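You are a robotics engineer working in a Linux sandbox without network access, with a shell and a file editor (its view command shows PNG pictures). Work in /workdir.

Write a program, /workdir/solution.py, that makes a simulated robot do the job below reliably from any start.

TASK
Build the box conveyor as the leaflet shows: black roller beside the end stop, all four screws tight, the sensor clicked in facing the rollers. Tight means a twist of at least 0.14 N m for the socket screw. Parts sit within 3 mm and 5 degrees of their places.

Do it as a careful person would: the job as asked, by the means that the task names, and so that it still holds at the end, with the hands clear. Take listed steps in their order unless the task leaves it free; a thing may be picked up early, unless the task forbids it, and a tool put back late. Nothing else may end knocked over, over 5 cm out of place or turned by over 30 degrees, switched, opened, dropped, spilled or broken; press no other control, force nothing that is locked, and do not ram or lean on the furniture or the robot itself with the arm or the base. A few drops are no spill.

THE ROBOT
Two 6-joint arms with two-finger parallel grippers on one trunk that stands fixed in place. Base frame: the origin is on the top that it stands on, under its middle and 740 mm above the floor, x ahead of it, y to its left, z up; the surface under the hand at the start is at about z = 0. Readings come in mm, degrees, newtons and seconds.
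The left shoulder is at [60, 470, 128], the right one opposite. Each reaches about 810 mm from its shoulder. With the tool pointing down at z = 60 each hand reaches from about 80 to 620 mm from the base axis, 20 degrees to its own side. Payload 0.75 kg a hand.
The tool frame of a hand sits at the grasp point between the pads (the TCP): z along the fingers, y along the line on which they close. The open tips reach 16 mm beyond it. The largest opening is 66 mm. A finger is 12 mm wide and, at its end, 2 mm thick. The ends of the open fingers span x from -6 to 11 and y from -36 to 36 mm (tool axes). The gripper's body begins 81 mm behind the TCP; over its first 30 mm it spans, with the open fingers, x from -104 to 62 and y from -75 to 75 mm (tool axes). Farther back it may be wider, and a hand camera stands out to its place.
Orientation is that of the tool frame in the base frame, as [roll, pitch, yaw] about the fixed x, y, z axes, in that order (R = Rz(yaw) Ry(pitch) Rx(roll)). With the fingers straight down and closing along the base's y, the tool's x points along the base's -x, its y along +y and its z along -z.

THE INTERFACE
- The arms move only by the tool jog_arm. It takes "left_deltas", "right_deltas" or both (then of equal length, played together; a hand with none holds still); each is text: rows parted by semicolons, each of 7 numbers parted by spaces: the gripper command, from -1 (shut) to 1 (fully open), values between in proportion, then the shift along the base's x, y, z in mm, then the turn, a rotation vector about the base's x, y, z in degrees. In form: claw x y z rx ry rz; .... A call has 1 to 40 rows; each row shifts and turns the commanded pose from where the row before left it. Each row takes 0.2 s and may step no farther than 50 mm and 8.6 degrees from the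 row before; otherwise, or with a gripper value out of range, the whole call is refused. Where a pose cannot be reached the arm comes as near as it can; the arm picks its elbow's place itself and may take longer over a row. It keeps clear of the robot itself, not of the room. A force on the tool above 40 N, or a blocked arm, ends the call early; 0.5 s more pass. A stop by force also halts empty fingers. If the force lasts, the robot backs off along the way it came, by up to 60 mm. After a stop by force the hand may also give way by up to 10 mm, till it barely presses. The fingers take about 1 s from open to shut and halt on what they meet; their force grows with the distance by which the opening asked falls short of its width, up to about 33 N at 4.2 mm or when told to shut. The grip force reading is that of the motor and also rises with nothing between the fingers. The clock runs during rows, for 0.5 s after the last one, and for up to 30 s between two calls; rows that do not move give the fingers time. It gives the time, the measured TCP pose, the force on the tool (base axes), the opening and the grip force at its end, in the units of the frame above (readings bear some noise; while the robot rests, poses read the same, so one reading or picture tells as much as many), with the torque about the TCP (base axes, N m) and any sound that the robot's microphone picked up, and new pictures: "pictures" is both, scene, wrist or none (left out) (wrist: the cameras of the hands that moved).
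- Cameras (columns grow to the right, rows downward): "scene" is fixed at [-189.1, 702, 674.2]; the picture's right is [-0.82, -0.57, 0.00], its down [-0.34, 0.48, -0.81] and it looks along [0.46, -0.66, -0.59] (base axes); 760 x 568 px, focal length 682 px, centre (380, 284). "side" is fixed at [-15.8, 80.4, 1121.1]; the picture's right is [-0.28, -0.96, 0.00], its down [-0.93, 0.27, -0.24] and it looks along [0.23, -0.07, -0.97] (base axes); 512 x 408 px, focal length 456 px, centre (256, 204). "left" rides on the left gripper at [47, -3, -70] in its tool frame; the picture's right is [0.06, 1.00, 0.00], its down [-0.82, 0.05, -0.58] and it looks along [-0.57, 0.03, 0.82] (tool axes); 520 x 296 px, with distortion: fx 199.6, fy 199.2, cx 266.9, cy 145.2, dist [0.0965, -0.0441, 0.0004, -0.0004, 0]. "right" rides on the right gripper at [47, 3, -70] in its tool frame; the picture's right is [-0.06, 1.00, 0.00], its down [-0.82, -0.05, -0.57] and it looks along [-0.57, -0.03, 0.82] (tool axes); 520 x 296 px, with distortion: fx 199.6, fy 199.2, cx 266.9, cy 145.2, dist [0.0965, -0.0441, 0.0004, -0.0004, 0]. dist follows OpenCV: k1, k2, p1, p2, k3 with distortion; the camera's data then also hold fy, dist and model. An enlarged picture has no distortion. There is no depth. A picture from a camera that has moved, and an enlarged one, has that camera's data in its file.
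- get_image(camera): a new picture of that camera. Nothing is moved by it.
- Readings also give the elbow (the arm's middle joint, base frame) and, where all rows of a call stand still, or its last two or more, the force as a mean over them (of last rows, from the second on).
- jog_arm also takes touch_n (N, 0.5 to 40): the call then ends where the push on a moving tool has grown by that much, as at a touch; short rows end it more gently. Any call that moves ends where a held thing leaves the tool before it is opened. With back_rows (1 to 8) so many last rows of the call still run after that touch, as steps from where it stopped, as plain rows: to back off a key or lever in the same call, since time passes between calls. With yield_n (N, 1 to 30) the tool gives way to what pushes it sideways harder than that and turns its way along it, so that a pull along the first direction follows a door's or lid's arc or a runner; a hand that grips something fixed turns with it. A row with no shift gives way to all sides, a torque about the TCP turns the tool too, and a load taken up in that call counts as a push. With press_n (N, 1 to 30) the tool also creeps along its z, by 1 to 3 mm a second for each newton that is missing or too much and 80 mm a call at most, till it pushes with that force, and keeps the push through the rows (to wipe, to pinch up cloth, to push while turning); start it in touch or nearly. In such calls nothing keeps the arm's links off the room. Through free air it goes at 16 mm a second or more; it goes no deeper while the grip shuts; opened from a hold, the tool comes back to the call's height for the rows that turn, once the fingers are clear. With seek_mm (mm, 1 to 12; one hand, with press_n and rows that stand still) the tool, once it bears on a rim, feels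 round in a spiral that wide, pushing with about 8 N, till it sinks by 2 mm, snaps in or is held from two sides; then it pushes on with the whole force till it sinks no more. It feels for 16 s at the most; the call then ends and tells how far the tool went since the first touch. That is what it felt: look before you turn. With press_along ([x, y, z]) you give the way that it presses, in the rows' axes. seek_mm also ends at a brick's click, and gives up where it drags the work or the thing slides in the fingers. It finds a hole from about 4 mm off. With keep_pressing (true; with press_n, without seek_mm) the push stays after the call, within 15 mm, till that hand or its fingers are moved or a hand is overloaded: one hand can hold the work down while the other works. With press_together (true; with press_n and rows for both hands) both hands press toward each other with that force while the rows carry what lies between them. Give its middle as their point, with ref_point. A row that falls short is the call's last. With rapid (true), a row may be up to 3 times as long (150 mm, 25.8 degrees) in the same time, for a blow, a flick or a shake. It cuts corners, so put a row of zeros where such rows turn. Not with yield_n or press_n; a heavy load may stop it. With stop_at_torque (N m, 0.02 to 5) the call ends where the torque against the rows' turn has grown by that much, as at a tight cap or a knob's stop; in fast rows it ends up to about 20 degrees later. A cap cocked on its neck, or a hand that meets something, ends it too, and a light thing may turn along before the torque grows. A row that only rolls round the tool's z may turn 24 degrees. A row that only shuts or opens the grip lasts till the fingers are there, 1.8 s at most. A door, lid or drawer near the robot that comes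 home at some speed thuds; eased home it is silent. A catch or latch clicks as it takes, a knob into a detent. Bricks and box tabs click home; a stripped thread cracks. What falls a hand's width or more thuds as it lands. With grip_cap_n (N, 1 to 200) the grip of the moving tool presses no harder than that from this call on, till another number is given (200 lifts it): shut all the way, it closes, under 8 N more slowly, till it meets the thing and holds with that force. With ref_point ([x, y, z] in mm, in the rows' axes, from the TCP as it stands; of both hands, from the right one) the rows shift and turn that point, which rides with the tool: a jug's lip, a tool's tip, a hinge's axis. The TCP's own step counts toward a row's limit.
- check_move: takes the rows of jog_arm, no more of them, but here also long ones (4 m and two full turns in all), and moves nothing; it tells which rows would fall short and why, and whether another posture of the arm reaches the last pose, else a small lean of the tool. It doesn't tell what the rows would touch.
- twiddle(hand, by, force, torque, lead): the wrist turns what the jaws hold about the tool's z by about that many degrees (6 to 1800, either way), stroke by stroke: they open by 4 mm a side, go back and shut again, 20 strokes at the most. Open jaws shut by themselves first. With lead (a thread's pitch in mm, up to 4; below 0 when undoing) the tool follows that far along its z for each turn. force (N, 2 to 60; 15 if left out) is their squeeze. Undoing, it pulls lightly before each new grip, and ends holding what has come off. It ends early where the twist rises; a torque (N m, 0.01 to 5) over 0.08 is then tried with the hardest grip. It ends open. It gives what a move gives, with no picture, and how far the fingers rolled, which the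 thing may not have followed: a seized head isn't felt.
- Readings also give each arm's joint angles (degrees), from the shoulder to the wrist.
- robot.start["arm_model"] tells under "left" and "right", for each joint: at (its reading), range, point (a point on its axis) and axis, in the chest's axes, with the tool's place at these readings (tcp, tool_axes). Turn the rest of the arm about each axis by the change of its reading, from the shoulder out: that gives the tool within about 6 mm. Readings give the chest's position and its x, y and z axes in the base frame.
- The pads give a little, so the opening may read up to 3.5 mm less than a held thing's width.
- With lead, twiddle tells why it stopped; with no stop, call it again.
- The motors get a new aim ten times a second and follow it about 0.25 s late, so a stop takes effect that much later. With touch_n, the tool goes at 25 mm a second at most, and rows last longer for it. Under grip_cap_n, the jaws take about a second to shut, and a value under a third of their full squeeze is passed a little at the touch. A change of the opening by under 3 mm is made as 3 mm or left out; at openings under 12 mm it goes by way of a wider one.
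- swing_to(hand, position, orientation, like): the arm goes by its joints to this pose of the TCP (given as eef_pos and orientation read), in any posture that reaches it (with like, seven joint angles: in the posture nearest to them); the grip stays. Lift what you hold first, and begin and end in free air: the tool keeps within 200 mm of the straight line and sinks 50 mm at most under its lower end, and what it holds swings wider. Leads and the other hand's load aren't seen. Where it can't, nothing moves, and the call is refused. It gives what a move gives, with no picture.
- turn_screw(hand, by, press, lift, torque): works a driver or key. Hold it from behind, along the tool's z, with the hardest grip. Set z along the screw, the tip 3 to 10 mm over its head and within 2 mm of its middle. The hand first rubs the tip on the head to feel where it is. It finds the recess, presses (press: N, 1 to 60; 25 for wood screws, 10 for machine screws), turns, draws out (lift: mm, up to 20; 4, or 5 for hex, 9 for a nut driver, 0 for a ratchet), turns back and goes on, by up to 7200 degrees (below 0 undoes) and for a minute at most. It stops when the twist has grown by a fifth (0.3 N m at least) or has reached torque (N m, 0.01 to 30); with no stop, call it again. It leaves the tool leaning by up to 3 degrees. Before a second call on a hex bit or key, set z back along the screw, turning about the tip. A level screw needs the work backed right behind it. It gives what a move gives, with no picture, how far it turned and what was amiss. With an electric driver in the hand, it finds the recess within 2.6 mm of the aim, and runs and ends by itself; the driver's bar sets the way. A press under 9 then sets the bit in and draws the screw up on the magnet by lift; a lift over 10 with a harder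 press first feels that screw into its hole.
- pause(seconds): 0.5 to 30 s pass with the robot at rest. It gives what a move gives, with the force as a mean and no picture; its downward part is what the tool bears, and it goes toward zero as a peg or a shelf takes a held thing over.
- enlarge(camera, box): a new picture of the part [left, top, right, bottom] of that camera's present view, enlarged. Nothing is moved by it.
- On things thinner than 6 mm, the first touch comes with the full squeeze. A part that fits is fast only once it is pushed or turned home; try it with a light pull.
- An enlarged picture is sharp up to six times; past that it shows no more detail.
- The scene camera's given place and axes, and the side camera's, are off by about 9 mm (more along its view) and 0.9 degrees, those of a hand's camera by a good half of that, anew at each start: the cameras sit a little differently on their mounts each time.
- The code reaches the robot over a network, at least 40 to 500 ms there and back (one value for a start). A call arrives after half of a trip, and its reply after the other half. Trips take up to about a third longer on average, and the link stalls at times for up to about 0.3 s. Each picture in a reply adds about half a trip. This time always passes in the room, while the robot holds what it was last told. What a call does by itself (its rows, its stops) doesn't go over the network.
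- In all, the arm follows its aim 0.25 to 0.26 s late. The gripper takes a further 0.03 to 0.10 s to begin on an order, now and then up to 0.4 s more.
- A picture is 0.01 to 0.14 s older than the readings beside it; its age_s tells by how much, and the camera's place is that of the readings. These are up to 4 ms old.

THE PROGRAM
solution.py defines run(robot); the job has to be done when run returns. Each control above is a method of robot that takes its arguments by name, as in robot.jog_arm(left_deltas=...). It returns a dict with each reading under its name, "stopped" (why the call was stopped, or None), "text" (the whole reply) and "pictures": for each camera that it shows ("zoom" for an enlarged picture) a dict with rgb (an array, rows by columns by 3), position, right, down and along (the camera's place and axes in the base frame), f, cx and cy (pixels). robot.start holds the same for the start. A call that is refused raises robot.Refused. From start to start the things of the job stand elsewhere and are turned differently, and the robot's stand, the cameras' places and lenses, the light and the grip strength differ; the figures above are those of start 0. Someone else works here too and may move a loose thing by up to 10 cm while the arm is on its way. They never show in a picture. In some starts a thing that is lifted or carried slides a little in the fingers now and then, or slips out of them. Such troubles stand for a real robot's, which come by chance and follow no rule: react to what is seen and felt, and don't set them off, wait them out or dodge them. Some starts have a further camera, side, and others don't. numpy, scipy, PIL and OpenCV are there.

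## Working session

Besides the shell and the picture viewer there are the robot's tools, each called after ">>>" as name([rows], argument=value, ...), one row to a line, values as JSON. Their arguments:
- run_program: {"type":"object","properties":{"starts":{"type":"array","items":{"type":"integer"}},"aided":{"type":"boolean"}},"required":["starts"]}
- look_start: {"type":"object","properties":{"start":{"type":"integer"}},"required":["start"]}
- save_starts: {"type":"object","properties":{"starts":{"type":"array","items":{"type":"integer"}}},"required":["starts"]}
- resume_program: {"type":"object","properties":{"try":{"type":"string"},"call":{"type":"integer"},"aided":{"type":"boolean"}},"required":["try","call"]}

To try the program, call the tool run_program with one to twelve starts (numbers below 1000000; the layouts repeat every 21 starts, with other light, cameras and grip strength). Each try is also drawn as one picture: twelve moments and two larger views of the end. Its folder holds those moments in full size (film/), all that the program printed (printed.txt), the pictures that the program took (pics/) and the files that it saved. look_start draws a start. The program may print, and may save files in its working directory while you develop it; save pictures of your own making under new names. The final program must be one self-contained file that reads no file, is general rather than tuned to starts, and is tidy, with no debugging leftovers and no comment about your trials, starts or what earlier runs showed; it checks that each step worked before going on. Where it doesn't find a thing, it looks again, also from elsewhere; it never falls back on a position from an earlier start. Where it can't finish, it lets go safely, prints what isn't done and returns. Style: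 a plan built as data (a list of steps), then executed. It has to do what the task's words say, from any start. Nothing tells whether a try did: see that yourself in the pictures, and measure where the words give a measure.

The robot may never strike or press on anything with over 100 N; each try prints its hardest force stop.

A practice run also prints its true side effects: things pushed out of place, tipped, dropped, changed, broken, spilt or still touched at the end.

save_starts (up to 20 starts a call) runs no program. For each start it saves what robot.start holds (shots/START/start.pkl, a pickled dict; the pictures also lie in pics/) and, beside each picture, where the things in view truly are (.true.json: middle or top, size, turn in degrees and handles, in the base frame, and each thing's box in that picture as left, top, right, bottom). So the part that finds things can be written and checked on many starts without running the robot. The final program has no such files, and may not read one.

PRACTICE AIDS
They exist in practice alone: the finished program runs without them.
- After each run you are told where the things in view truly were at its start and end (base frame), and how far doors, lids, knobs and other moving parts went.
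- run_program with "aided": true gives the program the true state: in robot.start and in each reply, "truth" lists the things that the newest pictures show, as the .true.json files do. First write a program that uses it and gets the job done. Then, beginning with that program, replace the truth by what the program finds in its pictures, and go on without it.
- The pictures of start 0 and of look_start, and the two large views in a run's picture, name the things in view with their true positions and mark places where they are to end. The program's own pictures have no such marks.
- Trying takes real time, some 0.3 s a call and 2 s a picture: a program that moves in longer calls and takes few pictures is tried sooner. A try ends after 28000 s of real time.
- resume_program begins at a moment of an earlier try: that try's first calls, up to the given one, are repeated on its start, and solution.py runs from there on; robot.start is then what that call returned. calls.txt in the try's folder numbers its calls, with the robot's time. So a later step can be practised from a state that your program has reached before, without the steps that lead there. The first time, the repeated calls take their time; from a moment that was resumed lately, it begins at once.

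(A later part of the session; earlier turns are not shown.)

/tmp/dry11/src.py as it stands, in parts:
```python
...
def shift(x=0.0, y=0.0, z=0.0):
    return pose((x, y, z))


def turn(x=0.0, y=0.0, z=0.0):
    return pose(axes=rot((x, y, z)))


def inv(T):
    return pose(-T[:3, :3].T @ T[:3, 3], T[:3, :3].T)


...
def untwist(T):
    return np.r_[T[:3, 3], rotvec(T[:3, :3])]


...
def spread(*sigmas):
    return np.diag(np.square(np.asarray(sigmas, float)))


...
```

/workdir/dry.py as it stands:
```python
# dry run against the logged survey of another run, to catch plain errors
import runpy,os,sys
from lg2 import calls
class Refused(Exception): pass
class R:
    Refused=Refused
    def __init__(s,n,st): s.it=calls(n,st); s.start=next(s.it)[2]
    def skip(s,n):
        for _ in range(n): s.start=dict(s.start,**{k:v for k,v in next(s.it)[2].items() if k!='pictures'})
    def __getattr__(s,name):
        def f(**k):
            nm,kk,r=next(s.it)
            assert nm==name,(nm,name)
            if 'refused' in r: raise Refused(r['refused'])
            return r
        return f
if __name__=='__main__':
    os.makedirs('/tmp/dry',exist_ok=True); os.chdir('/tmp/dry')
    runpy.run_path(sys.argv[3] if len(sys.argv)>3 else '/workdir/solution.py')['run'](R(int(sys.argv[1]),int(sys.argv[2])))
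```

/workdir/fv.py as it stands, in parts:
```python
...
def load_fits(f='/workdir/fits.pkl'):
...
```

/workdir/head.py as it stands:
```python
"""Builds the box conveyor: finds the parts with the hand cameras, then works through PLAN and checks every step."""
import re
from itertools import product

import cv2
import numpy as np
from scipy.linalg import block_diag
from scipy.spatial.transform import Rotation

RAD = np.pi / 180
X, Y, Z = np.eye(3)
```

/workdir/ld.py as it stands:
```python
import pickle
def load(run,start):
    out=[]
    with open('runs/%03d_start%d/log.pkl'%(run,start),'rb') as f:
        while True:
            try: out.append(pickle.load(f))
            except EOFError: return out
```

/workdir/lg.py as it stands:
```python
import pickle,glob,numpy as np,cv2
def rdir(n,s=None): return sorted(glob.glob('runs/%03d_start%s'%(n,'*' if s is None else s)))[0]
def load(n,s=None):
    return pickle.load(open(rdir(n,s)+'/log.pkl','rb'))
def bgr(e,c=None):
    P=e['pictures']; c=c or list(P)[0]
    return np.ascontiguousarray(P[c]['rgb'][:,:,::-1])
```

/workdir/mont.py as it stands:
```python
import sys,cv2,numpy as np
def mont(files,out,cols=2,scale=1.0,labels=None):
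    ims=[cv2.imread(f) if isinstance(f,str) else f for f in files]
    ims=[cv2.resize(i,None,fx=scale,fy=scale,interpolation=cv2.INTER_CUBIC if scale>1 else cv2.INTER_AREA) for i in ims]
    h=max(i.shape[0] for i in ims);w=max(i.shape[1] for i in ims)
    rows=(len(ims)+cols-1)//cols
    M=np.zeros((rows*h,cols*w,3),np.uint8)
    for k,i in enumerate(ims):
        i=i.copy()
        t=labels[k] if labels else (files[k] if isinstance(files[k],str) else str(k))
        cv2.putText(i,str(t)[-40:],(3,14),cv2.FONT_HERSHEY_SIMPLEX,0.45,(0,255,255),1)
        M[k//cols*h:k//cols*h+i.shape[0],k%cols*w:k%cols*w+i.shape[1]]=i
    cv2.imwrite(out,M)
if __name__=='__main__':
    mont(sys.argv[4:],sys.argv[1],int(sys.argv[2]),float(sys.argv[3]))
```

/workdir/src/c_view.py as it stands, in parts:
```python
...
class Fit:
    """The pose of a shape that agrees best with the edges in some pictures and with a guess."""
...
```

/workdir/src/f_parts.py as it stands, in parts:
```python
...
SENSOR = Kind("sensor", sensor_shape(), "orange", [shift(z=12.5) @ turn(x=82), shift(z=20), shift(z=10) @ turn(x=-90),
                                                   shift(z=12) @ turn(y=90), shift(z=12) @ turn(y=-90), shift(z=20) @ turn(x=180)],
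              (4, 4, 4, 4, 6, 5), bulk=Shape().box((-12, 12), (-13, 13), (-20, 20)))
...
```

```bash
cd /workdir && cat nt.sh; for s in 4 16; do echo == $s; W=170 ./nt.sh 27 $s 20 | grep -v ' open ' | head -70; done
```

```text
#!/bin/bash
# nt.sh RUN START STEP [m]
f=$(printf 'runs/%03d_start%d/notes.txt' $1 $2)
awk -v s=$3 '/ STEP /{on=($4==s)} on' $f | { if [ -z "$4" ]; then grep -v '   move\|search\|   open'; else grep -v search; fi; } | cut -c1-${W:-170}
== 4
1107 1427s STEP 20 set the sensor
1111 1435s   confirm True sensor 476.3 -337.0 11.6 err 3.3 2.0 0.6 fits sen:0.70/243/1.0
1114 1438s   confirm True sensor 477.4 -337.5 11.8 err 4.4 1.5 0.8 fits sen:0.81/241/1.0
1120 1444s   measure False tool 480.1 -342.5 60.9 hold 2.9 -0.1 8.2 -90.9 -90.7 51.9 err 4.6 1.0 1.8 S 404.3 -38.4 q 49 61 22 97 46 0.83/87 fra:0.00/0/1.0
1124 1459s   measure False tool 112.0 -101.2 64.0 hold 2.6 0.2 8.8 -90.1 -89.9 52.9 err 2.7 1.7 2.9 S 404.3 -38.4 q 20 103 -29 58 -80 0.84/91 fra:0.00/0/1.0
1131 1466s   confirm True sensor 112.0 -97.6 12.8 err 1.0 1.4 1.8 fits sen:0.85/177/1.0
1135 1474s   confirm True sensor 109.9 -97.2 14.7 err -1.1 1.8 3.7 fits sen:0.64/261/0.8
1138 1477s   confirm True sensor 113.3 -96.4 11.9 err 2.3 2.6 0.9 fits sen:0.85/248/0.8
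1143 1492s   confirm True sensor 114.2 -97.2 11.8 err 3.2 1.8 0.8 fits sen:0.85/206/1.0
1146 1496s   confirm True sensor 114.5 -97.2 12.0 err 3.5 1.8 1.0 fits sen:0.82/234/1.0
1153 1503s   measure True tool 115.5 -97.1 65.1 hold 1.3 -0.1 8.1 -76.7 -76.8 63.9 err 3.0 2.5 1.1 S 404.5 -38.2 q 23 97 -1 63 71 0.78/105 fra:0.86/90/1.0
1156 1510s   measure True tool 476.6 -248.5 66.0 hold 1.1 -0.1 8.7 -76.7 -76.7 64.0 err 3.9 0.9 1.3 S 404.5 -38.3 q 38 73 -1 69 135 0.84/107 fra:0.86/49/1.0
1163 1516s   confirm True sensor 477.1 -244.6 12.6 err 3.1 1.4 1.6 fits sen:0.84/209/1.0
1167 1526s   confirm True sensor 477.4 -243.5 12.0 err 3.4 2.5 1.0 fits sen:0.81/240/1.0
1170 1529s   confirm True sensor 477.7 -243.5 12.0 err 3.7 2.5 1.0 fits sen:0.82/265/1.0
1176 1536s   measure True tool 475.6 -254.9 65.8 hold 4.6 -0.0 14.6 -104.8 -104.0 37.7 err 4.8 1.8 0.9 S 404.4 -38.1 q 30 96 51 48 85 0.83/125 fra:0.86/141/1.0
1179 1541s   measure False tool 460.1 -386.5 78.3 hold 4.9 0.1 15.0 -102.8 -103.0 39.5 err 4.2 1.9 -0.3 S 404.4 -38.1 q 44 69 -30 98 141 0.82/114 fra:0.00/0/1.0
1186 1546s   confirm True sensor 460.7 -394.1 19.4 err 3.7 0.9 -0.6 fits sen:0.79/246/1.0
1190 1554s   confirm True sensor 460.5 -392.3 19.7 err 3.5 2.7 -0.3 fits sen:0.85/258/1.0
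1193 1557s   confirm True sensor 460.4 -392.2 19.9 err 3.4 2.8 -0.1 fits sen:0.86/273/1.0
1201 1576s   measure True seat -0.7 0.3 32.6 ends -0.0 -0.3 -0.0 hold -0.8 0.6 15.1 117.3 117.2 19.0 err 5.7 2.5 -0.3 S 404.4 -38.2 q 45 54 -20 73 -115 0.73/193 fra:0.81/
1204 1577s   measure True seat 0.3 0.1 15.2 ends 0.0 -0.0 -0.0 hold -0.6 0.0 14.2 117.2 117.3 18.8 err 5.5 1.6 0.4 S 404.4 -38.2 q 45 56 -19 71 -115 0.79/174 fra:0.78/232
1211 1586s   measure True seat -0.3 0.3 -0.1 ends 0.1 -0.1 -0.0 hold -0.5 0.2 14.3 117.3 117.5 18.6 err 5.7 2.2 0.1 S 404.4 -38.2 q 46 57 -19 68 -115 0.81/120 fra:0.83/17
1216 1589s    home 0.86 252 0.9 -0.5 -0.7 -0.1 -2.1 0.1 0.1 score 79 -6
1220 1599s    home 0.85 322 1.0 -0.2 0.4 -0.4 -1.8 -0.3 -0.3 score 98 -42
== 16
1085 1585s STEP 20 set the sensor
1089 1596s   confirm True sensor 450.6 -380.3 11.7 err -2.4 -0.3 0.7 fits sen:0.80/234/1.0
1092 1600s   confirm True sensor 450.9 -380.4 11.0 err -2.1 -0.4 0.0 fits sen:0.76/256/1.0
1099 1609s   measure False tool 451.9 -379.3 65.3 hold 0.9 0.1 7.5 -77.9 78.1 -63.7 err -1.8 -0.4 0.8 S 399.4 -40.2 q 25 92 -1 60 2 0.80/183 fra:0.00/0/1.0
1102 1618s   measure False tool 367.1 -405.4 64.3 hold 0.3 -0.1 7.9 -77.4 77.3 -64.2 err -2.9 -1.7 0.4 S 399.4 -40.2 q 12 111 -5 57 93 0.82/183 fra:0.00/0/1.0
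1109 1626s   confirm True sensor 368.6 -404.7 12.0 err -2.4 -1.7 1.0 fits sen:0.82/241/1.0
1113 1637s   confirm True sensor 368.5 -405.5 11.8 err -2.5 -2.5 0.8 fits sen:0.72/264/1.0
1116 1641s   confirm True sensor 367.9 -404.8 12.0 err -3.1 -1.8 1.0 fits sen:0.83/305/1.0
1123 1650s   measure False tool 368.1 -401.5 64.2 hold 2.5 0.1 10.1 -105.7 105.5 -35.7 err -2.5 -2.0 -0.1 S 399.4 -40.2 q 21 109 -41 71 134 0.76/262 fra:0.00/0/1.0
1126 1660s   measure True tool 431.6 -323.7 73.2 hold 1.5 -0.3 11.0 -105.3 105.1 -35.6 err -2.8 -1.8 -1.7 S 399.3 -40.3 q 15 114 51 37 89 0.73/287 fra:0.84/87/1.0
1133 1669s   confirm True sensor 436.3 -320.2 19.8 err -3.7 -3.2 -0.2 fits sen:0.85/273/0.9
1137 1681s   confirm True sensor 436.9 -316.9 19.7 err -3.1 0.1 -0.3 fits sen:0.85/287/1.0
1141 1689s   confirm True sensor 435.9 -319.3 19.0 err -4.1 -2.3 -1.0 fits sen:0.76/367/1.0
1145 1696s   confirm True sensor 436.1 -319.2 19.1 err -3.9 -2.2 -0.9 fits sen:0.86/247/1.0
1148 1699s   confirm True sensor 436.1 -318.9 19.0 err -3.9 -1.9 -1.0 fits sen:0.85/261/1.0
1155 1713s   measure True seat 1.0 -5.1 27.1 ends 0.0 1.0 -0.0 hold -4.8 0.3 15.6 113.4 114.2 25.2 err -1.8 -0.3 -2.7 S 399.4 -40.3 q 43 57 -18 70 -116 0.86/160 fra:0.82/
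1158 1720s   measure True seat -1.1 -1.4 14.4 ends -0.0 -0.0 -0.0 hold -4.2 0.5 15.8 113.6 114.3 24.6 err -2.0 -0.2 -3.4 S 399.3 -40.4 q 43 61 -23 65 -112 0.79/145 fra:0.
1165 1727s   measure True seat -0.7 -0.4 5.1 ends 0.0 -0.1 -0.0 hold -4.0 0.5 15.1 113.7 114.2 24.6 err -1.1 0.4 -2.8 S 399.3 -40.4 q 43 62 -24 62 -111 0.79/106 fra:0.75/
1169 1731s   measure True seat -0.1 -1.0 30.2 ends -0.1 0.1 -0.0 hold -4.6 0.3 15.4 113.5 114.0 24.5 err -1.6 -0.2 -3.6 S 399.3 -40.4 q 42 59 -23 67 -113 0.81/164 fra:0.7
1172 1733s   measure True seat 1.2 0.6 9.5 ends 0.0 0.0 -0.0 hold -5.5 0.3 16.9 113.5 114.4 24.6 err -2.1 0.5 -3.3 S 399.3 -40.3 q 43 61 -23 64 -112 0.80/141 fra:0.82/221
1179 1740s   measure True seat -0.7 -0.4 3.7 ends 0.1 -0.2 -0.0 hold -5.0 0.3 16.2 114.2 114.9 23.9 err -2.0 0.4 -4.2 S 399.3 -40.3 q 43 62 -24 63 -111 0.78/108 fra:0.75/
1184 1746s    home 0.52 248 1.0 -0.9 1.3 1.9 -0.7 -0.2 0.1 score -9 13
1188 1757s    home 0.27 311 0.5 1.2 0.9 -0.2 -1.0 -0.1 0.7 score -86 -97
1192 1762s    home 0.30 300 0.8 0.0 0.9 0.5 -1.1 0.1 -0.9 score -76 -104
1194 1762s   confirm False sensor 399.0 -39.6 70.8 err 6.0 0.4 3.8 fits sen:0.41/237/0.5
1194 1762s !! set the sensor: the sensor is not where it was
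1236 1892s !! set the sensor: no sensor is in sight
1278 2024s !! set the sensor: no sensor is in sight
1320 2164s !! set the sensor: no sensor is in sight
1362 2298s !! set the sensor: no sensor is in sight
1404 2438s !! set the sensor: no sensor is in sight
1447 2573s !! set the sensor: no sensor is in sight
1489 2705s !! set the sensor: no sensor is in sight
1532 2839s !! set the sensor: no sensor is in sight
1574 2974s !! set the sensor: no sensor is in sight
1616 3108s !! set the sensor: no sensor is in sight
```

```bash
cd /workdir && cat rp.py st.py pv.py fv.py rec.py
```

```text
# replay a run with its own source (from the last saved state before the first wanted call); dump the refine calls at the wanted call numbers
import sys,os,re,glob,pickle,numpy as np
from dry import R
from lg2 import rdir
class Done(BaseException): pass
n,st=int(sys.argv[1]),int(sys.argv[2]); want=[tuple(map(int,(a.split('-')*2)[:2])) for a in sys.argv[3:]]
os.makedirs('/tmp/dry%d'%st,exist_ok=True); os.chdir('/tmp/dry%d'%st)
G={'__name__':'sol','__file__':rdir(n,st)+'/src.py'}; exec(compile(open(G['__file__']).read(),'src.py','exec'),G)
states=[(int(re.findall(r'_(\d+)\.pkl',f)[0]),f) for f in glob.glob(rdir(n,st)+'/state*.pkl') if 'end' not in f]
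states=sorted(s for s in states if s[0]<min(a for a,b in want)); robot=R(n,st); base=0
if states: base,G['RESUME']=states[-1]; robot.skip(base)
f0=G['refine']; out=[]; only=os.environ.get('KIND')
def refine(kind,views,guess,cover,blockers,start=None,**k):
    f=f0(kind,views,guess,cover,blockers,start,**k); c=G['REC'][0].n+base
    if c>max(b for a,b in want): raise Done
    if any(a<=c<=b for a,b in want) and (not only or kind.name.startswith(only)) and len(views)<=int(os.environ.get('NV',9)) and (not os.environ.get('ZOOM') or views[-1].f>300):
        out.append(dict(call=c,kind=kind.name,length=kind.length,fuzz=kind.shape.fuzz,rows=list(kind.shape.rows),solids=list(kind.shape.solids),guess=guess,cover=cover,blockers=blockers,start=start,T=f.T,share=f.share,count=f.count,fill=f.fill,truth=G['REC'][0].truth,
            views=[dict(rgb=v.rgb.astype(np.float16),f=v.f,centre=v.centre,T=v.T,blind=v.blind,tool=v.tool) for v in views]))
    return f
G['refine']=refine; G['save_state']=lambda *a:None
try: G['run'](robot)
except Done: pass
pickle.dump(out,open(os.environ.get('OUT','/workdir/fits.pkl'),'wb')); print([(i,o['call'],o['kind'][:3],round(float(o['share']),2)) for i,o in enumerate(out)][:60])
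from dev import *
import sys, __main__
def state(run,start,step):
    f=sorted(glob.glob('/workdir/runs/%03d_start%d/state%02d_*.pkl'%(run,start,step)))[0]
    class U(pickle.Unpickler):
        def persistent_load(s,n): return PLAN[int(n[4:])] if n.startswith('PLAN') else globals().get(n)
    return U(open(f,'rb')).load()[1]
if __name__=='__main__':
    job=state(*map(int,sys.argv[1:4]))
    for t in job.world.things: print(t.kind.name, t.T[:3,3], round(heading(t.T[:3,0])))
# pv.py RUN START cols width calls... : montage of logged pictures
import sys, cv2, numpy as np
from ld import load
L=load(int(sys.argv[1]),int(sys.argv[2])); cols,w=int(sys.argv[3]),int(sys.argv[4]); H=int(w*0.62)
def im(i):
    p=list(L[i][2]['pictures'].values())[0]; a=cv2.imdecode(p['rgb'],1)[:,:,::-1]
    s=min(w/a.shape[1],H/a.shape[0]); a=cv2.resize(a,None,fx=s,fy=s); a=np.pad(a,((0,H-a.shape[0]),(0,w-a.shape[1]),(0,0)))
    return cv2.putText(a.copy(),str(i),(4,16),0,.5,(0,0,255),1)
ims=[im(int(i)) for i in sys.argv[5:]]
while len(ims)%cols: ims.append(ims[0]*0)
cv2.imwrite('o.png',np.vstack([np.hstack(ims[k:k+cols]) for k in range(0,len(ims),cols)]))
from dev import *
def load_fits(f='/workdir/fits.pkl'):
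    F=pickle.load(open(f,'rb'))
    for o in F:
        vs=[]
        for d in o['views']:
            v=View(dict(rgb=d['rgb'].astype(np.float32),f=d['f'],cx=d['centre'][0]+.5,cy=d['centre'][1]+.5),d['T']); v.blind=d['blind']; v.tool=d['tool']; vs.append(v)
        o['views']=vs; o['shape']=Shape(o.get('fuzz',.12)); o['shape'].rows=o['rows']; o['shape'].solids=o['solids']
        o['K']={(k.name,round(k.length)):k for k in LARGE+(SCREW,)}.get((o['kind'],round(o['length'])))
    return F
def show(F,idx,out='/workdir/v/a.png',cols=3,gain=1.0):
    ims=[];lab=[]
    for i in idx:
        o=F[i]
        for v in o['views']:
            img=np.clip(v.rgb[...,::-1]*gain,0,255).astype(np.uint8); img[v.blind]=img[v.blind]//2+(30,0,0)
            im=draw(v,[(o['shape'],o['T']),(o['shape'],o['guess'])][::-1],1,o['blockers'],img)
            k=min(520/im.shape[1],300/im.shape[0]); ims.append(im if k>=1 else cv2.resize(im,None,fx=k,fy=k,interpolation=cv2.INTER_AREA)); lab.append('%d c%d %s %.2f'%(i,o['call'],o['kind'],o['share']))
    mont(ims,out,cols,1,lab)
if __name__=='__main__':
    import sys; F=load_fits(); show(F,list(map(int,sys.argv[1:])) or range(len(F)))


# ---- development only
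import pickle, time, traceback
def _pack(r):
    r = dict(r)
    if r.get('pictures'):
        r['pictures'] = {c: dict(p, rgb=cv2.imencode('.png', p['rgb'])[1]) for c, p in r['pictures'].items()}
    return r
class Rec:
    def __init__(s, robot):
        s._r = robot; s.start = robot.start; s.Refused = robot.Refused; s._f = open('log.pkl', 'wb'); s.n = 0; s.t = 0; s.truth = []
        pickle.dump(('start', {}, _pack(robot.start)), s._f)
    def __getattr__(s, name):
        def call(**k):
            s.n += 1
            try: r = getattr(s._r, name)(**k)
            except s.Refused as e:
                pickle.dump((name, k, {'refused': str(e)}), s._f); s._f.flush(); note('REFUSED', name, e); raise
            pickle.dump((name, k, _pack(r)), s._f); s._f.flush(); s.t = r.get('t', s.t); s.truth = r.get('truth') or s.truth
            return r
        return call
_N = []
def note(*a):
    np.set_printoptions(precision=2, suppress=True, linewidth=200)
    if not _N: _N.append(open('notes.txt', 'w'))
    __import__('builtins').print('%d %.0fs' % (REC[0].n, REC[0].t), *['%.2f' % v if isinstance(v, float) else v for v in a], file=_N[0], flush=True)
REC = []
```

```bash
cd /workdir && KIND=sensor python3 rp.py 27 16 1155 1179 1184 1192 && python3 fv.py && W=220 ./nt.sh 27 16 20 m | sed -n '/^1155/,/^1185/p'
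```

```text
[(0, 1155, 'sen', 0.72), (1, 1155, 'sen', 0.86), (2, 1155, 'sen', 0.86), (3, 1155, 'sen', 0.86), (4, 1155, 'sen', 0.86), (5, 1155, 'sen', 0.53), (6, 1155, 'sen', 0.86), (7, 1155, 'sen', 0.86), (8, 1155, 'sen', 0.83), (9, 1155, 'sen', 0.77), (10, 1155, 'sen', 0.85), (11, 1155, 'sen', 0.85), (12, 1155, 'sen', 0.86), (13, 1155, 'sen', 0.86), (14, 1155, 'sen', 0.23), (15, 1155, 'sen', 0.86), (16, 1155, 'sen', 0.86), (17, 1155, 'sen', 0.59), (18, 1155, 'sen', 0.86), (19, 1179, 'sen', 0.78), (20, 1184, 'sen', 0.52), (21, 1184, 'sen', 0.6), (22, 1192, 'sen', 0.3), (23, 1192, 'sen', 0.22)]
1155 1713s   measure True seat 1.0 -5.1 27.1 ends 0.0 1.0 -0.0 hold -4.8 0.3 15.6 113.4 114.2 25.2 err -1.8 -0.3 -2.7 S 399.4 -40.3 q 43 57 -18 70 -116 0.86/160 fra:0.82/498/1.0
1156 1720s    move r seat -1.0 -1.6 14.3 ends 0.0 0.1 -0.0 miss -1.4 0.9 1.3 F 13 20 1 
1158 1720s   measure True seat -1.1 -1.4 14.4 ends -0.0 -0.0 -0.0 hold -4.2 0.5 15.8 113.6 114.3 24.6 err -2.0 -0.2 -3.4 S 399.3 -40.4 q 43 61 -23 65 -112 0.79/145 fra:0.75/269/1.0
1159 1722s    move r seat 0.1 0.2 10.9 ends 0.0 -0.0 -0.0 miss 0.1 -0.1 -1.1 F -2 -0 4 
1160 1723s    move r seat 0.2 0.6 11.3 ends -0.0 0.0 -0.0 miss 0.6 -0.1 -0.7 F -11 -20 -4 
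1161 1724s    move r seat -0.6 -0.1 11.3 ends 0.0 0.0 -0.0 miss -0.1 0.6 0.5 F 13 22 0 
1162 1726s    move r seat -0.7 -0.5 4.5 ends -0.0 -0.1 -0.0 miss -0.6 0.7 2.7 F 4 11 14 
1163 1727s    move r seat -0.7 -0.5 4.3 ends 0.0 -0.1 -0.0 miss -0.6 0.5 8.3 F 0 7 18 
1165 1727s   measure True seat -0.7 -0.4 5.1 ends 0.0 -0.1 -0.0 hold -4.0 0.5 15.1 113.7 114.2 24.6 err -1.1 0.4 -2.8 S 399.3 -40.4 q 43 62 -24 62 -111 0.79/106 fra:0.75/235/1.0
1166 1730s    move r seat 0.3 -0.7 21.2 ends -0.0 -0.0 -0.0 miss -0.7 -0.3 2.2 F -2 -2 -10 
1167 1731s    move r seat 0.0 -0.4 30.9 ends -0.0 0.0 -0.0 miss -0.3 0.0 -0.1 F -3 -3 -10 
1169 1731s   measure True seat -0.1 -1.0 30.2 ends -0.1 0.1 -0.0 hold -4.6 0.3 15.4 113.5 114.0 24.5 err -1.6 -0.2 -3.6 S 399.3 -40.4 q 42 59 -23 67 -113 0.81/164 fra:0.73/315/1.0
1170 1733s    move r seat 1.0 0.4 11.1 ends -0.0 0.0 -0.0 miss 0.5 -0.9 -1.9 F 2 6 6 
1172 1733s   measure True seat 1.2 0.6 9.5 ends 0.0 0.0 -0.0 hold -5.5 0.3 16.9 113.5 114.4 24.6 err -2.1 0.5 -3.3 S 399.3 -40.3 q 43 61 -23 64 -112 0.80/141 fra:0.82/221/1.0
1173 1735s    move r seat -0.9 -0.9 11.2 ends 0.0 0.0 -0.0 miss -0.9 0.8 -0.8 F -10 -19 -4 
1174 1736s    move r seat -0.1 0.5 14.1 ends 0.0 -0.0 -0.0 miss 0.5 0.0 2.1 F 1 4 -7 
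1175 1738s    move r seat 0.6 -1.0 9.8 ends 0.0 -0.0 -0.0 miss -1.0 -0.6 -1.0 F 3 4 6 
1176 1739s    move r seat -0.2 -1.1 2.8 ends 0.1 0.0 -0.0 miss -1.1 0.1 1.1 F 0 5 9 
1177 1740s    move r seat -0.6 -0.7 2.8 ends 0.1 -0.0 -0.0 miss -0.7 0.4 6.9 F 1 8 19 
1179 1740s   measure True seat -0.7 -0.4 3.7 ends 0.1 -0.2 -0.0 hold -5.0 0.3 16.2 114.2 114.9 23.9 err -2.0 0.4 -4.2 S 399.3 -40.3 q 43 62 -24 63 -111 0.78/108 fra:0.75/233/1.0
1180 1743s    open r 39 gap 38.8
1181 1745s    move r tool 388.0 -39.7 110.3 miss -0.2 -0.4 1.9 F -1 -2 -9 
1182 1746s    move r tool 378.6 -40.0 130.3 miss -0.1 -0.1 -0.4 F 0 -3 -10 
1184 1746s    home 0.52 248 1.0 -0.9 1.3 1.9 -0.7 -0.2 0.1 score -9 13
1185 1749s    open r 66.00 gap 65.8
```

View /workdir/v/a.png

```text
read_image /workdir/v/a.png failed: ret.returncode=1, ret.stderr=b'convert: the picture is 1560x4720 pixels; each side may be at most 4096\n'
```

```bash
cd /workdir && python3 fv.py 1 19 20 22
```

```text
(no output)
```

View /workdir/v/a.png

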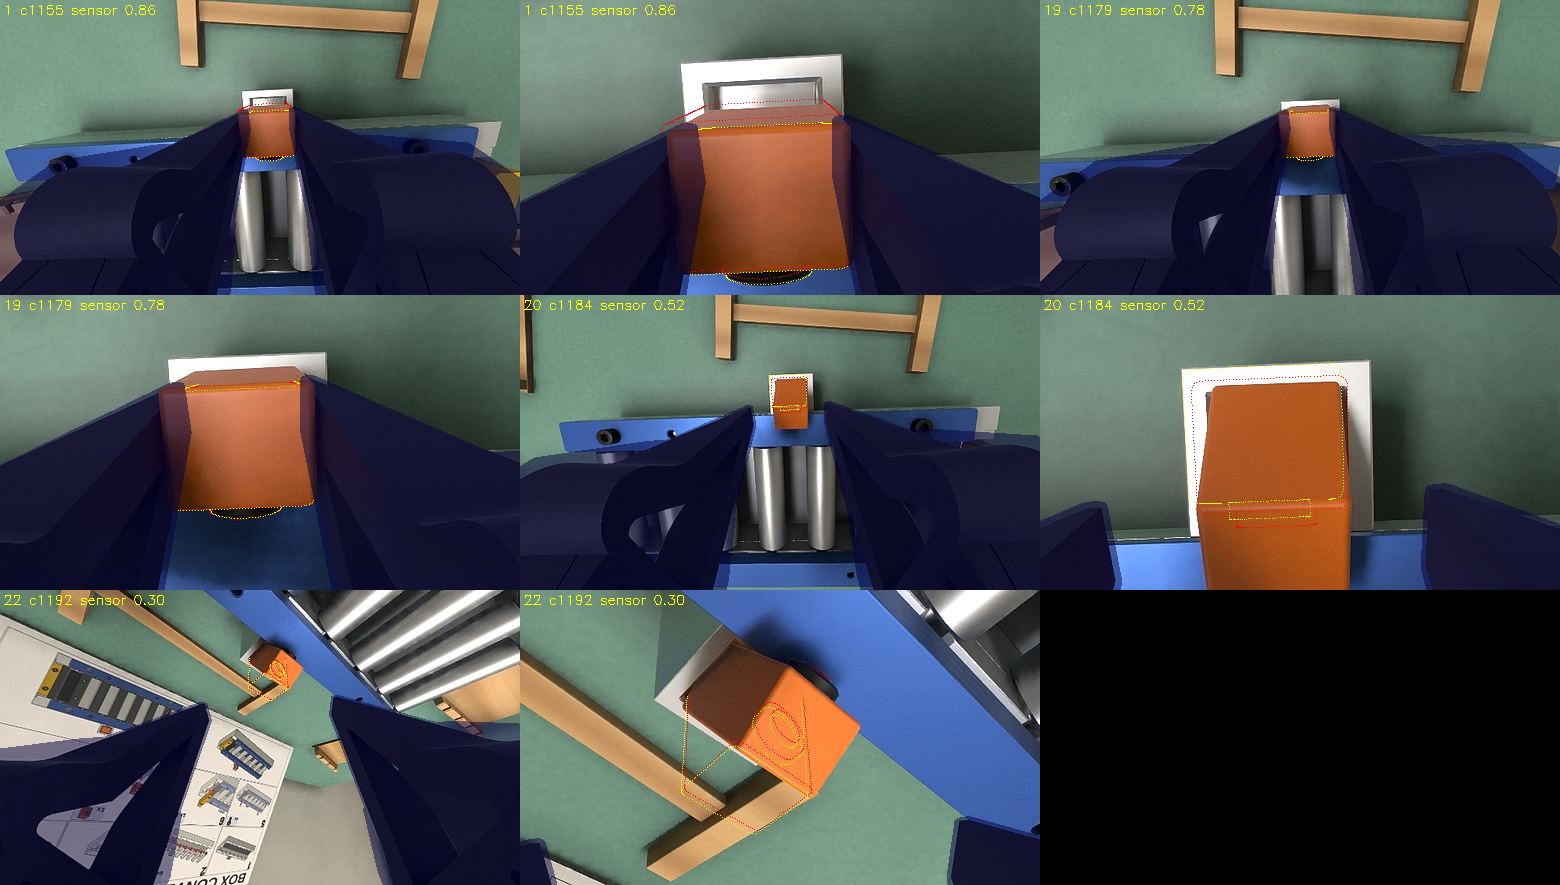

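```bash
cd /workdir && cat dev.py | head -40; cat > t9.py <<'E'
from fv import *
F=load_fits()
for i in (1,19,20,22):
    o=F[i]; print(o['call'],[t for t in o['truth'] if 'sensor' in t['name']], o['T'][:3,3], np.degrees(np.arccos(o['T'][2,2])))
o=F[1]
for p in (-30,-20,-15,-10,-5,0,5,10,15,20,30):
    T=o['T']@shift(z=15)@turn(x=p)@shift(z=-15)
    f=Fit(SENSOR.shape,o['views'],T,spread(1,3,3,5,1,1),o['blockers'],'plain',(2.5,1.5,1.0))
    g=Fit(SENSOR.shape,o['views'],T,spread(1,3,3,5,1,1),o['blockers'],'orange',(7,4,2.5,1.5))
    print(p,'%.2f %d %.1f'%(f.share,f.count,f.score),untwist(inv(o['T'])@f.T).round(1),'| %.2f %d'%(g.share,g.count),untwist(inv(o['T'])@g.T).round(1))
E
python3 t9.py
```

```text
import glob,pickle,numpy as np,cv2,time
np.set_printoptions(precision=2,suppress=True,linewidth=200)
exec(open('/workdir/head.py').read())
for _f in sorted(glob.glob('/workdir/src/*.py')): exec(compile(open(_f).read(),_f,'exec'))
from lg import *
from mont import mont
def undist(p):
    if 'dist' not in p: return p
    K=np.array([[p['f'],0,p['cx']-.5],[0,p['fy'],p['cy']-.5],[0,0,1]]); s=1.25
    K2=np.array([[p['f']*s,0,p['cx']*s-.5],[0,p['f']*s,p['cy']*s-.5],[0,0,1]])
    m=cv2.initUndistortRectifyMap(K,np.array(p['dist']),None,K2,(650,370),cv2.CV_32FC1)
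    q=dict(p); q['rgb']=cv2.remap(p['rgb'],m[0],m[1],cv2.INTER_CUBIC,borderMode=cv2.BORDER_REPLICATE); q.update(f=p['f']*s,cx=p['cx']*s,cy=p['cy']*s); del q['dist']
    q['blind']=(m[0]<1)|(m[0]>518)|(m[1]<1)|(m[1]>294)
    return q
def draw(view,items,scale=1.5,blockers=(),img=None):
    im=cv2.resize(np.clip(view.rgb[:,:,::-1],0,255).astype(np.uint8) if img is None else img,None,fx=scale,fy=scale,interpolation=cv2.INTER_CUBIC).copy()
    for k,(shape,T) in enumerate(items):
        m=Marks(view,shape,T,2,blockers,'plain',3.0)
        for p in m.pixels: 
            x,y=np.round((p+.5)*scale-.5).astype(int); im[max(y,0):y+1,max(x,0):x+1]=[(0,0,255),(0,255,255),(255,0,255),(0,255,0),(255,255,0)][k%5]
            if scale>=1.5: im[max(y,0):y+2,max(x,0):x+2]=im[y,x]
    return im
def tool(st,h): return pose(st[h+'_eef_pos'],Rotation.from_euler('xyz',st[h+'_orientation'],degrees=True).as_matrix())
1155 [{'name': 'box sensor', 'centre': [396.0, -41.0, 97.0], 'size': [24.0, 24.0, 40.0], 'yaw': -90.0, 'tilt': 1, 'foot_top_z': [77.0, 117.0]}] [393.78 -41.3   93.91] 4.842361785077169
1179 [{'name': 'box sensor', 'centre': [401.0, -40.0, 75.0], 'size': [24.0, 24.0, 40.0], 'yaw': -89.0, 'tilt': 4, 'foot_top_z': [54.0, 96.0]}] [398.88 -39.68  70.8 ] 1.1381615676190195
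1184 [{'name': 'box sensor', 'centre': [393.0, -40.0, 67.0], 'size': [24.0, 24.0, 40.0], 'yaw': -90.0, 'tilt': 34, 'foot_top_z': [44.0, 90.0]}] [400.59 -39.4   69.1 ] 0.8398116521076002
1192 [{'name': 'box sensor', 'centre': [393.0, -40.0, 67.0], 'size': [24.0, 24.0, 40.0], 'yaw': -90.0, 'tilt': 34, 'foot_top_z': [44.0, 90.0]}] [400.2  -40.36  67.69] 1.1400605773581418
-30 0.38 261 -45.5 [ -0.4  -8.9  -2.5 -32.   -1.   -0.3] | 0.54 157 [ 0.5  0.4 -2.6 -0.6  0.4  0. ]
-20 0.50 211 -11.0 [ -0.3  -5.1  -5.4 -16.4  -0.    0.3] | 0.30 206 [  0.2  -4.2   0.6 -14.   -0.3  -0.1]
-15 0.62 237 16.2 [ -0.2  -4.3   1.5 -14.    0.1  -0. ] | 0.42 244 [ -0.2  -5.7 -11.6 -19.3  -0.    0.3]
-10 0.85 159 47.4 [ 0.  -0.1 -0.4 -0.  -0.   0. ] | 0.46 170 [ 0.8  1.7 -1.9  4.1  1.2  1.8]
-5 0.86 159 49.3 [ 0.  -0.  -0.3 -0.  -0.1  0. ] | 0.46 170 [ 0.7  1.7 -1.7  4.1  1.1  1.8]
0 0.85 160 47.8 [ 0.  -0.  -0.4 -0.  -0.   0. ] | 0.59 163 [ 0.  -0.5 -4.4  1.8  0.1 -0.3]
5 0.67 192 23.9 [-1.   1.4 -1.5  6.3 -0.4  0.1] | 0.58 164 [-0.  -0.5 -4.4  1.9  0.1 -0.3]
10 0.60 194 10.0 [-0.   2.7 -0.   9.7  1.2 -0.2] | 0.47 173 [ 0.4  1.7  0.7  4.1 -0.6  0. ]
15 0.70 211 32.1 [-0.7  4.2  2.  13.5  0.4  0.1] | 0.47 173 [ 0.4  1.7  0.6  4.1 -0.6  0. ]
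20 0.72 216 36.1 [ 0.9  6.1  5.2 18.4 -2.8  0.9] | 0.48 174 [ 0.4  1.7  0.8  4.1 -0.6  0. ]
30 0.44 187 -20.6 [ 0.9  6.9  1.4 28.4 -1.3  0.5] | 0.45 234 [-0.4  7.6 10.1 19.5 -0.6  0.1]
```

```bash
cd /workdir && for s in 0 14; do echo == $s; W=150 ./nt.sh 27 $s 20 | grep -v ' open ' | head -60 | cut -d' ' -f1,3- ; done; grep -h ' plan .*sensor' runs/027_start*/notes.txt | head
```

```text
== 0
979 STEP 20 set the sensor
983   confirm True sensor 396.6 -461.6 13.7 err 1.6 4.4 2.7 fits sen:0.76/254/1.0
987   confirm True sensor 396.8 -461.6 13.4 err 1.8 4.4 2.4 fits sen:0.78/244/1.0
990   confirm True sensor 396.4 -461.7 13.3 err 1.4 4.3 2.3 fits sen:0.82/251/1.0
999   measure False tool 403.6 -460.3 60.1 hold 2.9 -0.4 7.8 -96.0 -95.6 47.1 err 1.5 5.1 2.5 S 350.8 -86.2 q 45 73 -13 106 -10 0.85/90 fra:0.00
1002   measure False tool 413.1 -412.4 68.2 hold 3.4 0.2 7.7 -96.8 -97.1 45.9 err 1.2 6.7 1.8 S 350.8 -86.2 q 42 83 -40 97 144 0.75/87 fra:0.00/
1009   confirm True sensor 411.9 -418.8 20.4 err 1.9 5.2 0.4 fits sen:0.83/243/1.0
1013   confirm True sensor 412.0 -416.9 20.0 err 2.0 7.1 -0.0 fits sen:0.78/369/0.8
1017   confirm True sensor 412.0 -415.5 20.3 err 2.0 8.5 0.3 fits sen:0.81/450/0.9
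1020   confirm True sensor 411.4 -416.7 20.7 err 1.4 7.3 0.7 fits sen:0.80/485/0.9
1026   measure True tool 411.1 -421.2 72.0 hold 1.7 -0.2 8.6 45.4 48.3 80.2 err 0.8 7.1 -0.8 S 350.7 -86.2 q 22 114 55 65 -129 0.73/397 fra:0.81
1029   measure False tool 460.7 -427.0 62.6 hold 1.4 -0.1 9.7 40.1 42.5 81.9 err 1.7 5.1 -1.1 S 350.7 -86.2 q 14 115 -27 25 -138 0.78/375 fra:0.
1036   confirm True sensor 469.6 -426.2 10.4 err 1.6 5.8 -1.6 fits sen:0.83/449/1.0
1040   confirm True sensor 469.0 -426.4 10.5 err 1.0 5.6 -1.5 fits sen:0.84/460/1.0
1043   confirm True sensor 468.8 -426.4 10.5 err 0.8 5.6 -1.5 fits sen:0.85/494/1.0
1053   measure False tool 474.8 -425.5 145.9 hold 2.3 0.1 8.6 97.8 -97.6 -45.4 err 0.6 6.0 -1.3 S 350.7 -86.2 q 52 41 6 125 17 0.86/126 fra:0.77
1057   measure False tool 449.0 -355.7 146.3 hold 2.4 0.0 9.1 98.0 -98.1 -44.8 err 1.4 4.8 -1.2 S 350.7 -86.2 q 36 64 6 101 22 0.88/126 fra:0.00
1072   measure False tool 599.0 -394.8 126.9 hold 1.1 1.1 5.9 98.4 -96.8 -45.3 err 2.0 4.2 4.9 S 350.7 -86.2 q 69 5 -18 114 72 0.87/124 fra:0.00
1075   measure False tool 531.5 -319.5 100.2 hold 2.5 0.4 8.8 98.4 -97.7 -45.3 err 1.2 3.9 0.1 S 350.7 -86.2 q 43 60 -23 81 81 0.87/126 fra:0.00
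1085   measure False tool 506.6 -214.6 80.2 hold 2.7 0.3 8.8 98.6 -97.7 -45.3 err 1.2 3.8 0.5 S 350.7 -86.2 q 44 68 -43 70 101 0.87/125 fra:0.00
1089   measure False tool 611.2 -271.4 105.2 hold 2.7 0.3 8.8 98.6 -97.7 -45.3 err -0.5 3.8 -0.7 S 350.7 -86.2 q 76 0 -36 105 87 0.00/0 fra:0.00
1092   measure False tool 611.4 -271.7 105.3 hold 2.7 0.3 8.8 98.6 -97.7 -45.3 err -1.3 3.5 -0.6 S 350.7 -86.2 q 76 0 -36 105 87 0.00/0 fra:0.00
1101   measure False tool 465.4 -180.5 64.6 hold 1.9 0.3 10.2 97.7 -96.9 -46.0 err 3.0 3.2 -0.4 S 350.7 -86.2 q 41 77 -50 65 108 0.83/124 fra:0.
1106    home 0.00 0 0.0 0.0 0.0 0.0 0.0 0.0 0.0 score 0 0
1110   confirm False sensor 470.0 -182.8 55.6 err 15.0 -29.8 44.6 fits sen:0.00/0/0.0
1110 !! set the sensor: the sensor is not where it was
1121 !! set the sensor: the right arm was stopped: stopped in row 2 (right hand): the force on the tool passed its limit at 43 N (the readings a
1131   confirm True sensor 453.8 -150.5 13.8 err -1.2 2.5 2.8 fits sen:0.69/231/1.0
1135   confirm True sensor 454.8 -147.7 12.8 err -0.2 5.3 1.8 fits sen:0.67/245/0.9
1138   confirm True sensor 454.0 -149.0 13.1 err -1.0 4.0 2.1 fits sen:0.81/243/0.9
1144   measure True tool 453.6 -151.8 68.3 hold 1.3 -0.0 9.7 -90.1 -89.8 53.1 err -0.2 5.2 0.3 S 350.9 -86.2 q 29 95 33 29 122 0.77/92 fra:0.72/
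1147   measure True tool 394.8 -295.5 67.2 hold 0.4 0.4 9.6 -91.0 -91.5 52.1 err 1.3 4.2 1.3 S 350.9 -86.1 q 22 100 19 60 83 0.80/91 fra:0.85/48
1154   confirm True sensor 394.1 -292.9 13.2 err 1.1 2.1 2.2 fits sen:0.83/216/1.0
1158   confirm True sensor 392.9 -290.3 12.6 err -0.1 4.7 1.6 fits sen:0.85/252/0.8
1162   confirm True sensor 392.9 -289.9 12.7 err -0.1 5.1 1.7 fits sen:0.85/256/0.9
1165   confirm True sensor 392.6 -289.0 13.0 err -0.4 6.0 2.0 fits sen:0.82/280/0.5
1171   measure True tool 395.1 -305.3 64.6 hold -7.5 0.0 16.4 -96.9 97.2 -46.8 err 0.4 6.4 2.9 S 350.8 -85.7 q 28 104 47 69 -127 0.76/224 fra:0.
1175   measure True tool 84.9 -127.6 70.5 hold -7.3 -0.2 16.8 -97.3 95.4 -47.7 err 1.5 3.0 1.7 S 350.9 -85.6 q 18 109 -41 61 113 0.75/207 fra:0.
1182   confirm True sensor 94.5 -127.3 13.2 err 0.5 2.7 2.2 fits sen:0.82/272/1.0
1186   confirm True sensor 95.1 -127.1 13.0 err 1.1 2.9 2.0 fits sen:0.84/256/1.0
1189   confirm True sensor 96.9 -127.4 12.6 err 2.9 2.6 1.6 fits sen:0.73/279/0.9
1195   measure True tool 78.8 -131.1 63.5 hold -7.9 -0.1 15.4 -96.7 97.0 -46.8 err 2.4 2.5 3.1 S 350.9 -85.6 q 25 110 -55 70 132 0.72/250 fra:0.
1198   measure True tool 85.7 -115.9 66.9 hold -7.0 -0.3 15.6 -96.7 98.3 -44.0 err 2.0 3.7 2.1 S 350.9 -85.6 q 17 111 -43 55 106 0.71/203 fra:0.
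1205   confirm True sensor 94.8 -111.6 13.2 err -0.2 3.4 2.2 fits sen:0.83/269/1.0
== 14
1298 STEP 20 set the sensor
1303   confirm True sensor 414.1 -381.0 12.7 err -1.9 4.0 1.7 fits sen:0.84/247/0.9
1306   confirm True sensor 414.3 -381.2 12.7 err -1.7 3.8 1.7 fits sen:0.83/273/0.8
1312   measure False tool 418.5 -385.7 61.0 hold 2.1 -0.3 7.9 -105.3 -104.4 37.6 err -2.5 4.1 1.6 S 395.7 -36.9 q 40 81 29 93 41 0.85/93 fra:0.0
1315   measure False tool 470.1 -392.2 73.4 hold 2.4 0.0 8.2 -104.1 -104.2 38.2 err -0.8 4.5 2.5 S 395.7 -36.9 q 38 79 -35 83 128 0.79/89 fra:0.
1322   confirm True sensor 472.3 -400.3 20.1 err 0.3 1.7 0.1 fits sen:0.77/247/1.0
1326   confirm True sensor 470.9 -396.8 20.6 err -1.1 5.2 0.6 fits sen:0.85/308/1.0
1329   confirm True sensor 471.3 -397.0 20.5 err -0.7 5.0 0.5 fits sen:0.84/272/1.0
1337   measure True seat -2.3 -0.6 30.5 ends -0.1 -0.3 -0.0 hold -1.3 0.8 16.3 117.2 117.3 18.9 err -3.9 3.6 -0.3 S 395.7 -36.8 q 44 55 -17 72 -
1340   measure True seat -1.0 -1.2 15.1 ends 0.0 -0.0 -0.0 hold -1.5 1.1 16.5 117.1 117.3 19.0 err -3.5 3.2 0.3 S 395.7 -36.8 q 45 56 -16 70 -11
1346   measure True seat -0.5 0.2 -0.4 ends -0.0 -0.1 -0.0 hold -0.9 0.6 15.7 117.3 117.7 18.7 err -3.1 3.7 -0.2 S 395.7 -36.8 q 46 58 -16 68 -1
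1351    home 0.86 246 1.0 -0.6 -0.9 -0.2 -1.9 -0.1 -0.2 score 77 31
1355    home 0.84 322 1.0 -0.2 0.7 0.0 -1.5 -0.2 -0.5 score 95 -58
979 1472s  plan right sensor 397.5 -463.7 12.7 cost 4 tilt 42 hold 2 0 10 -104 -104 38 open 39 spot 400 -325 20
983 1481s  plan right sensor 396.6 -461.6 13.7 cost 5 tilt 42 hold 2 0 10 -98 -98 45 open 39 spot 413 -417 20
1009 1518s  plan right sensor 411.9 -418.8 20.4 cost 0 tilt 1 hold 2 0 16 127 -127 -0 open 39 spot False
1013 1531s  plan right sensor 412.0 -416.9 20.0 cost 18 tilt 50 hold 2 -0 10 39 39 84 open 39 spot 135 -318 10
1036 1572s  plan right sensor 469.6 -426.2 10.4 cost 14 tilt 39 hold 2 -0 10 98 -98 -45 open 39 spot False
1106 1720s  plan right sensor 470.0 -182.8 55.6 cost 8 tilt 2 hold 3 -0 16 122 -122 -11 open 39 spot False
1127 1750s  plan right sensor 455.8 -149.1 12.7 cost 56 tilt 2 hold 14 -0 12 -77 -77 64 open 39 spot 103 -162 12
1131 1758s  plan right sensor 453.8 -150.5 13.8 cost 23 tilt 35 hold 2 0 10 -98 -98 45 open 32 spot 403 -343 20
1154 1797s  plan right sensor 394.1 -292.9 13.2 cost 12 tilt 43 hold -2 0 15 -104 104 -38 open 39 spot 396 -319 20
1158 1813s  plan right sensor 392.9 -290.3 12.6 cost 15 tilt 45 hold -7 -0 18 -98 98 -45 open 39 spot 103 -59 20
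```

```bash
cd /workdir && rm -f f11.pkl f14.pkl; python3 pv.py 27 0 4 390 987 990 999 1009 1013 1020 1036 1131 1138 1154 1158 1165 1171 1182 1189 1205
```

```text
(no output)
```

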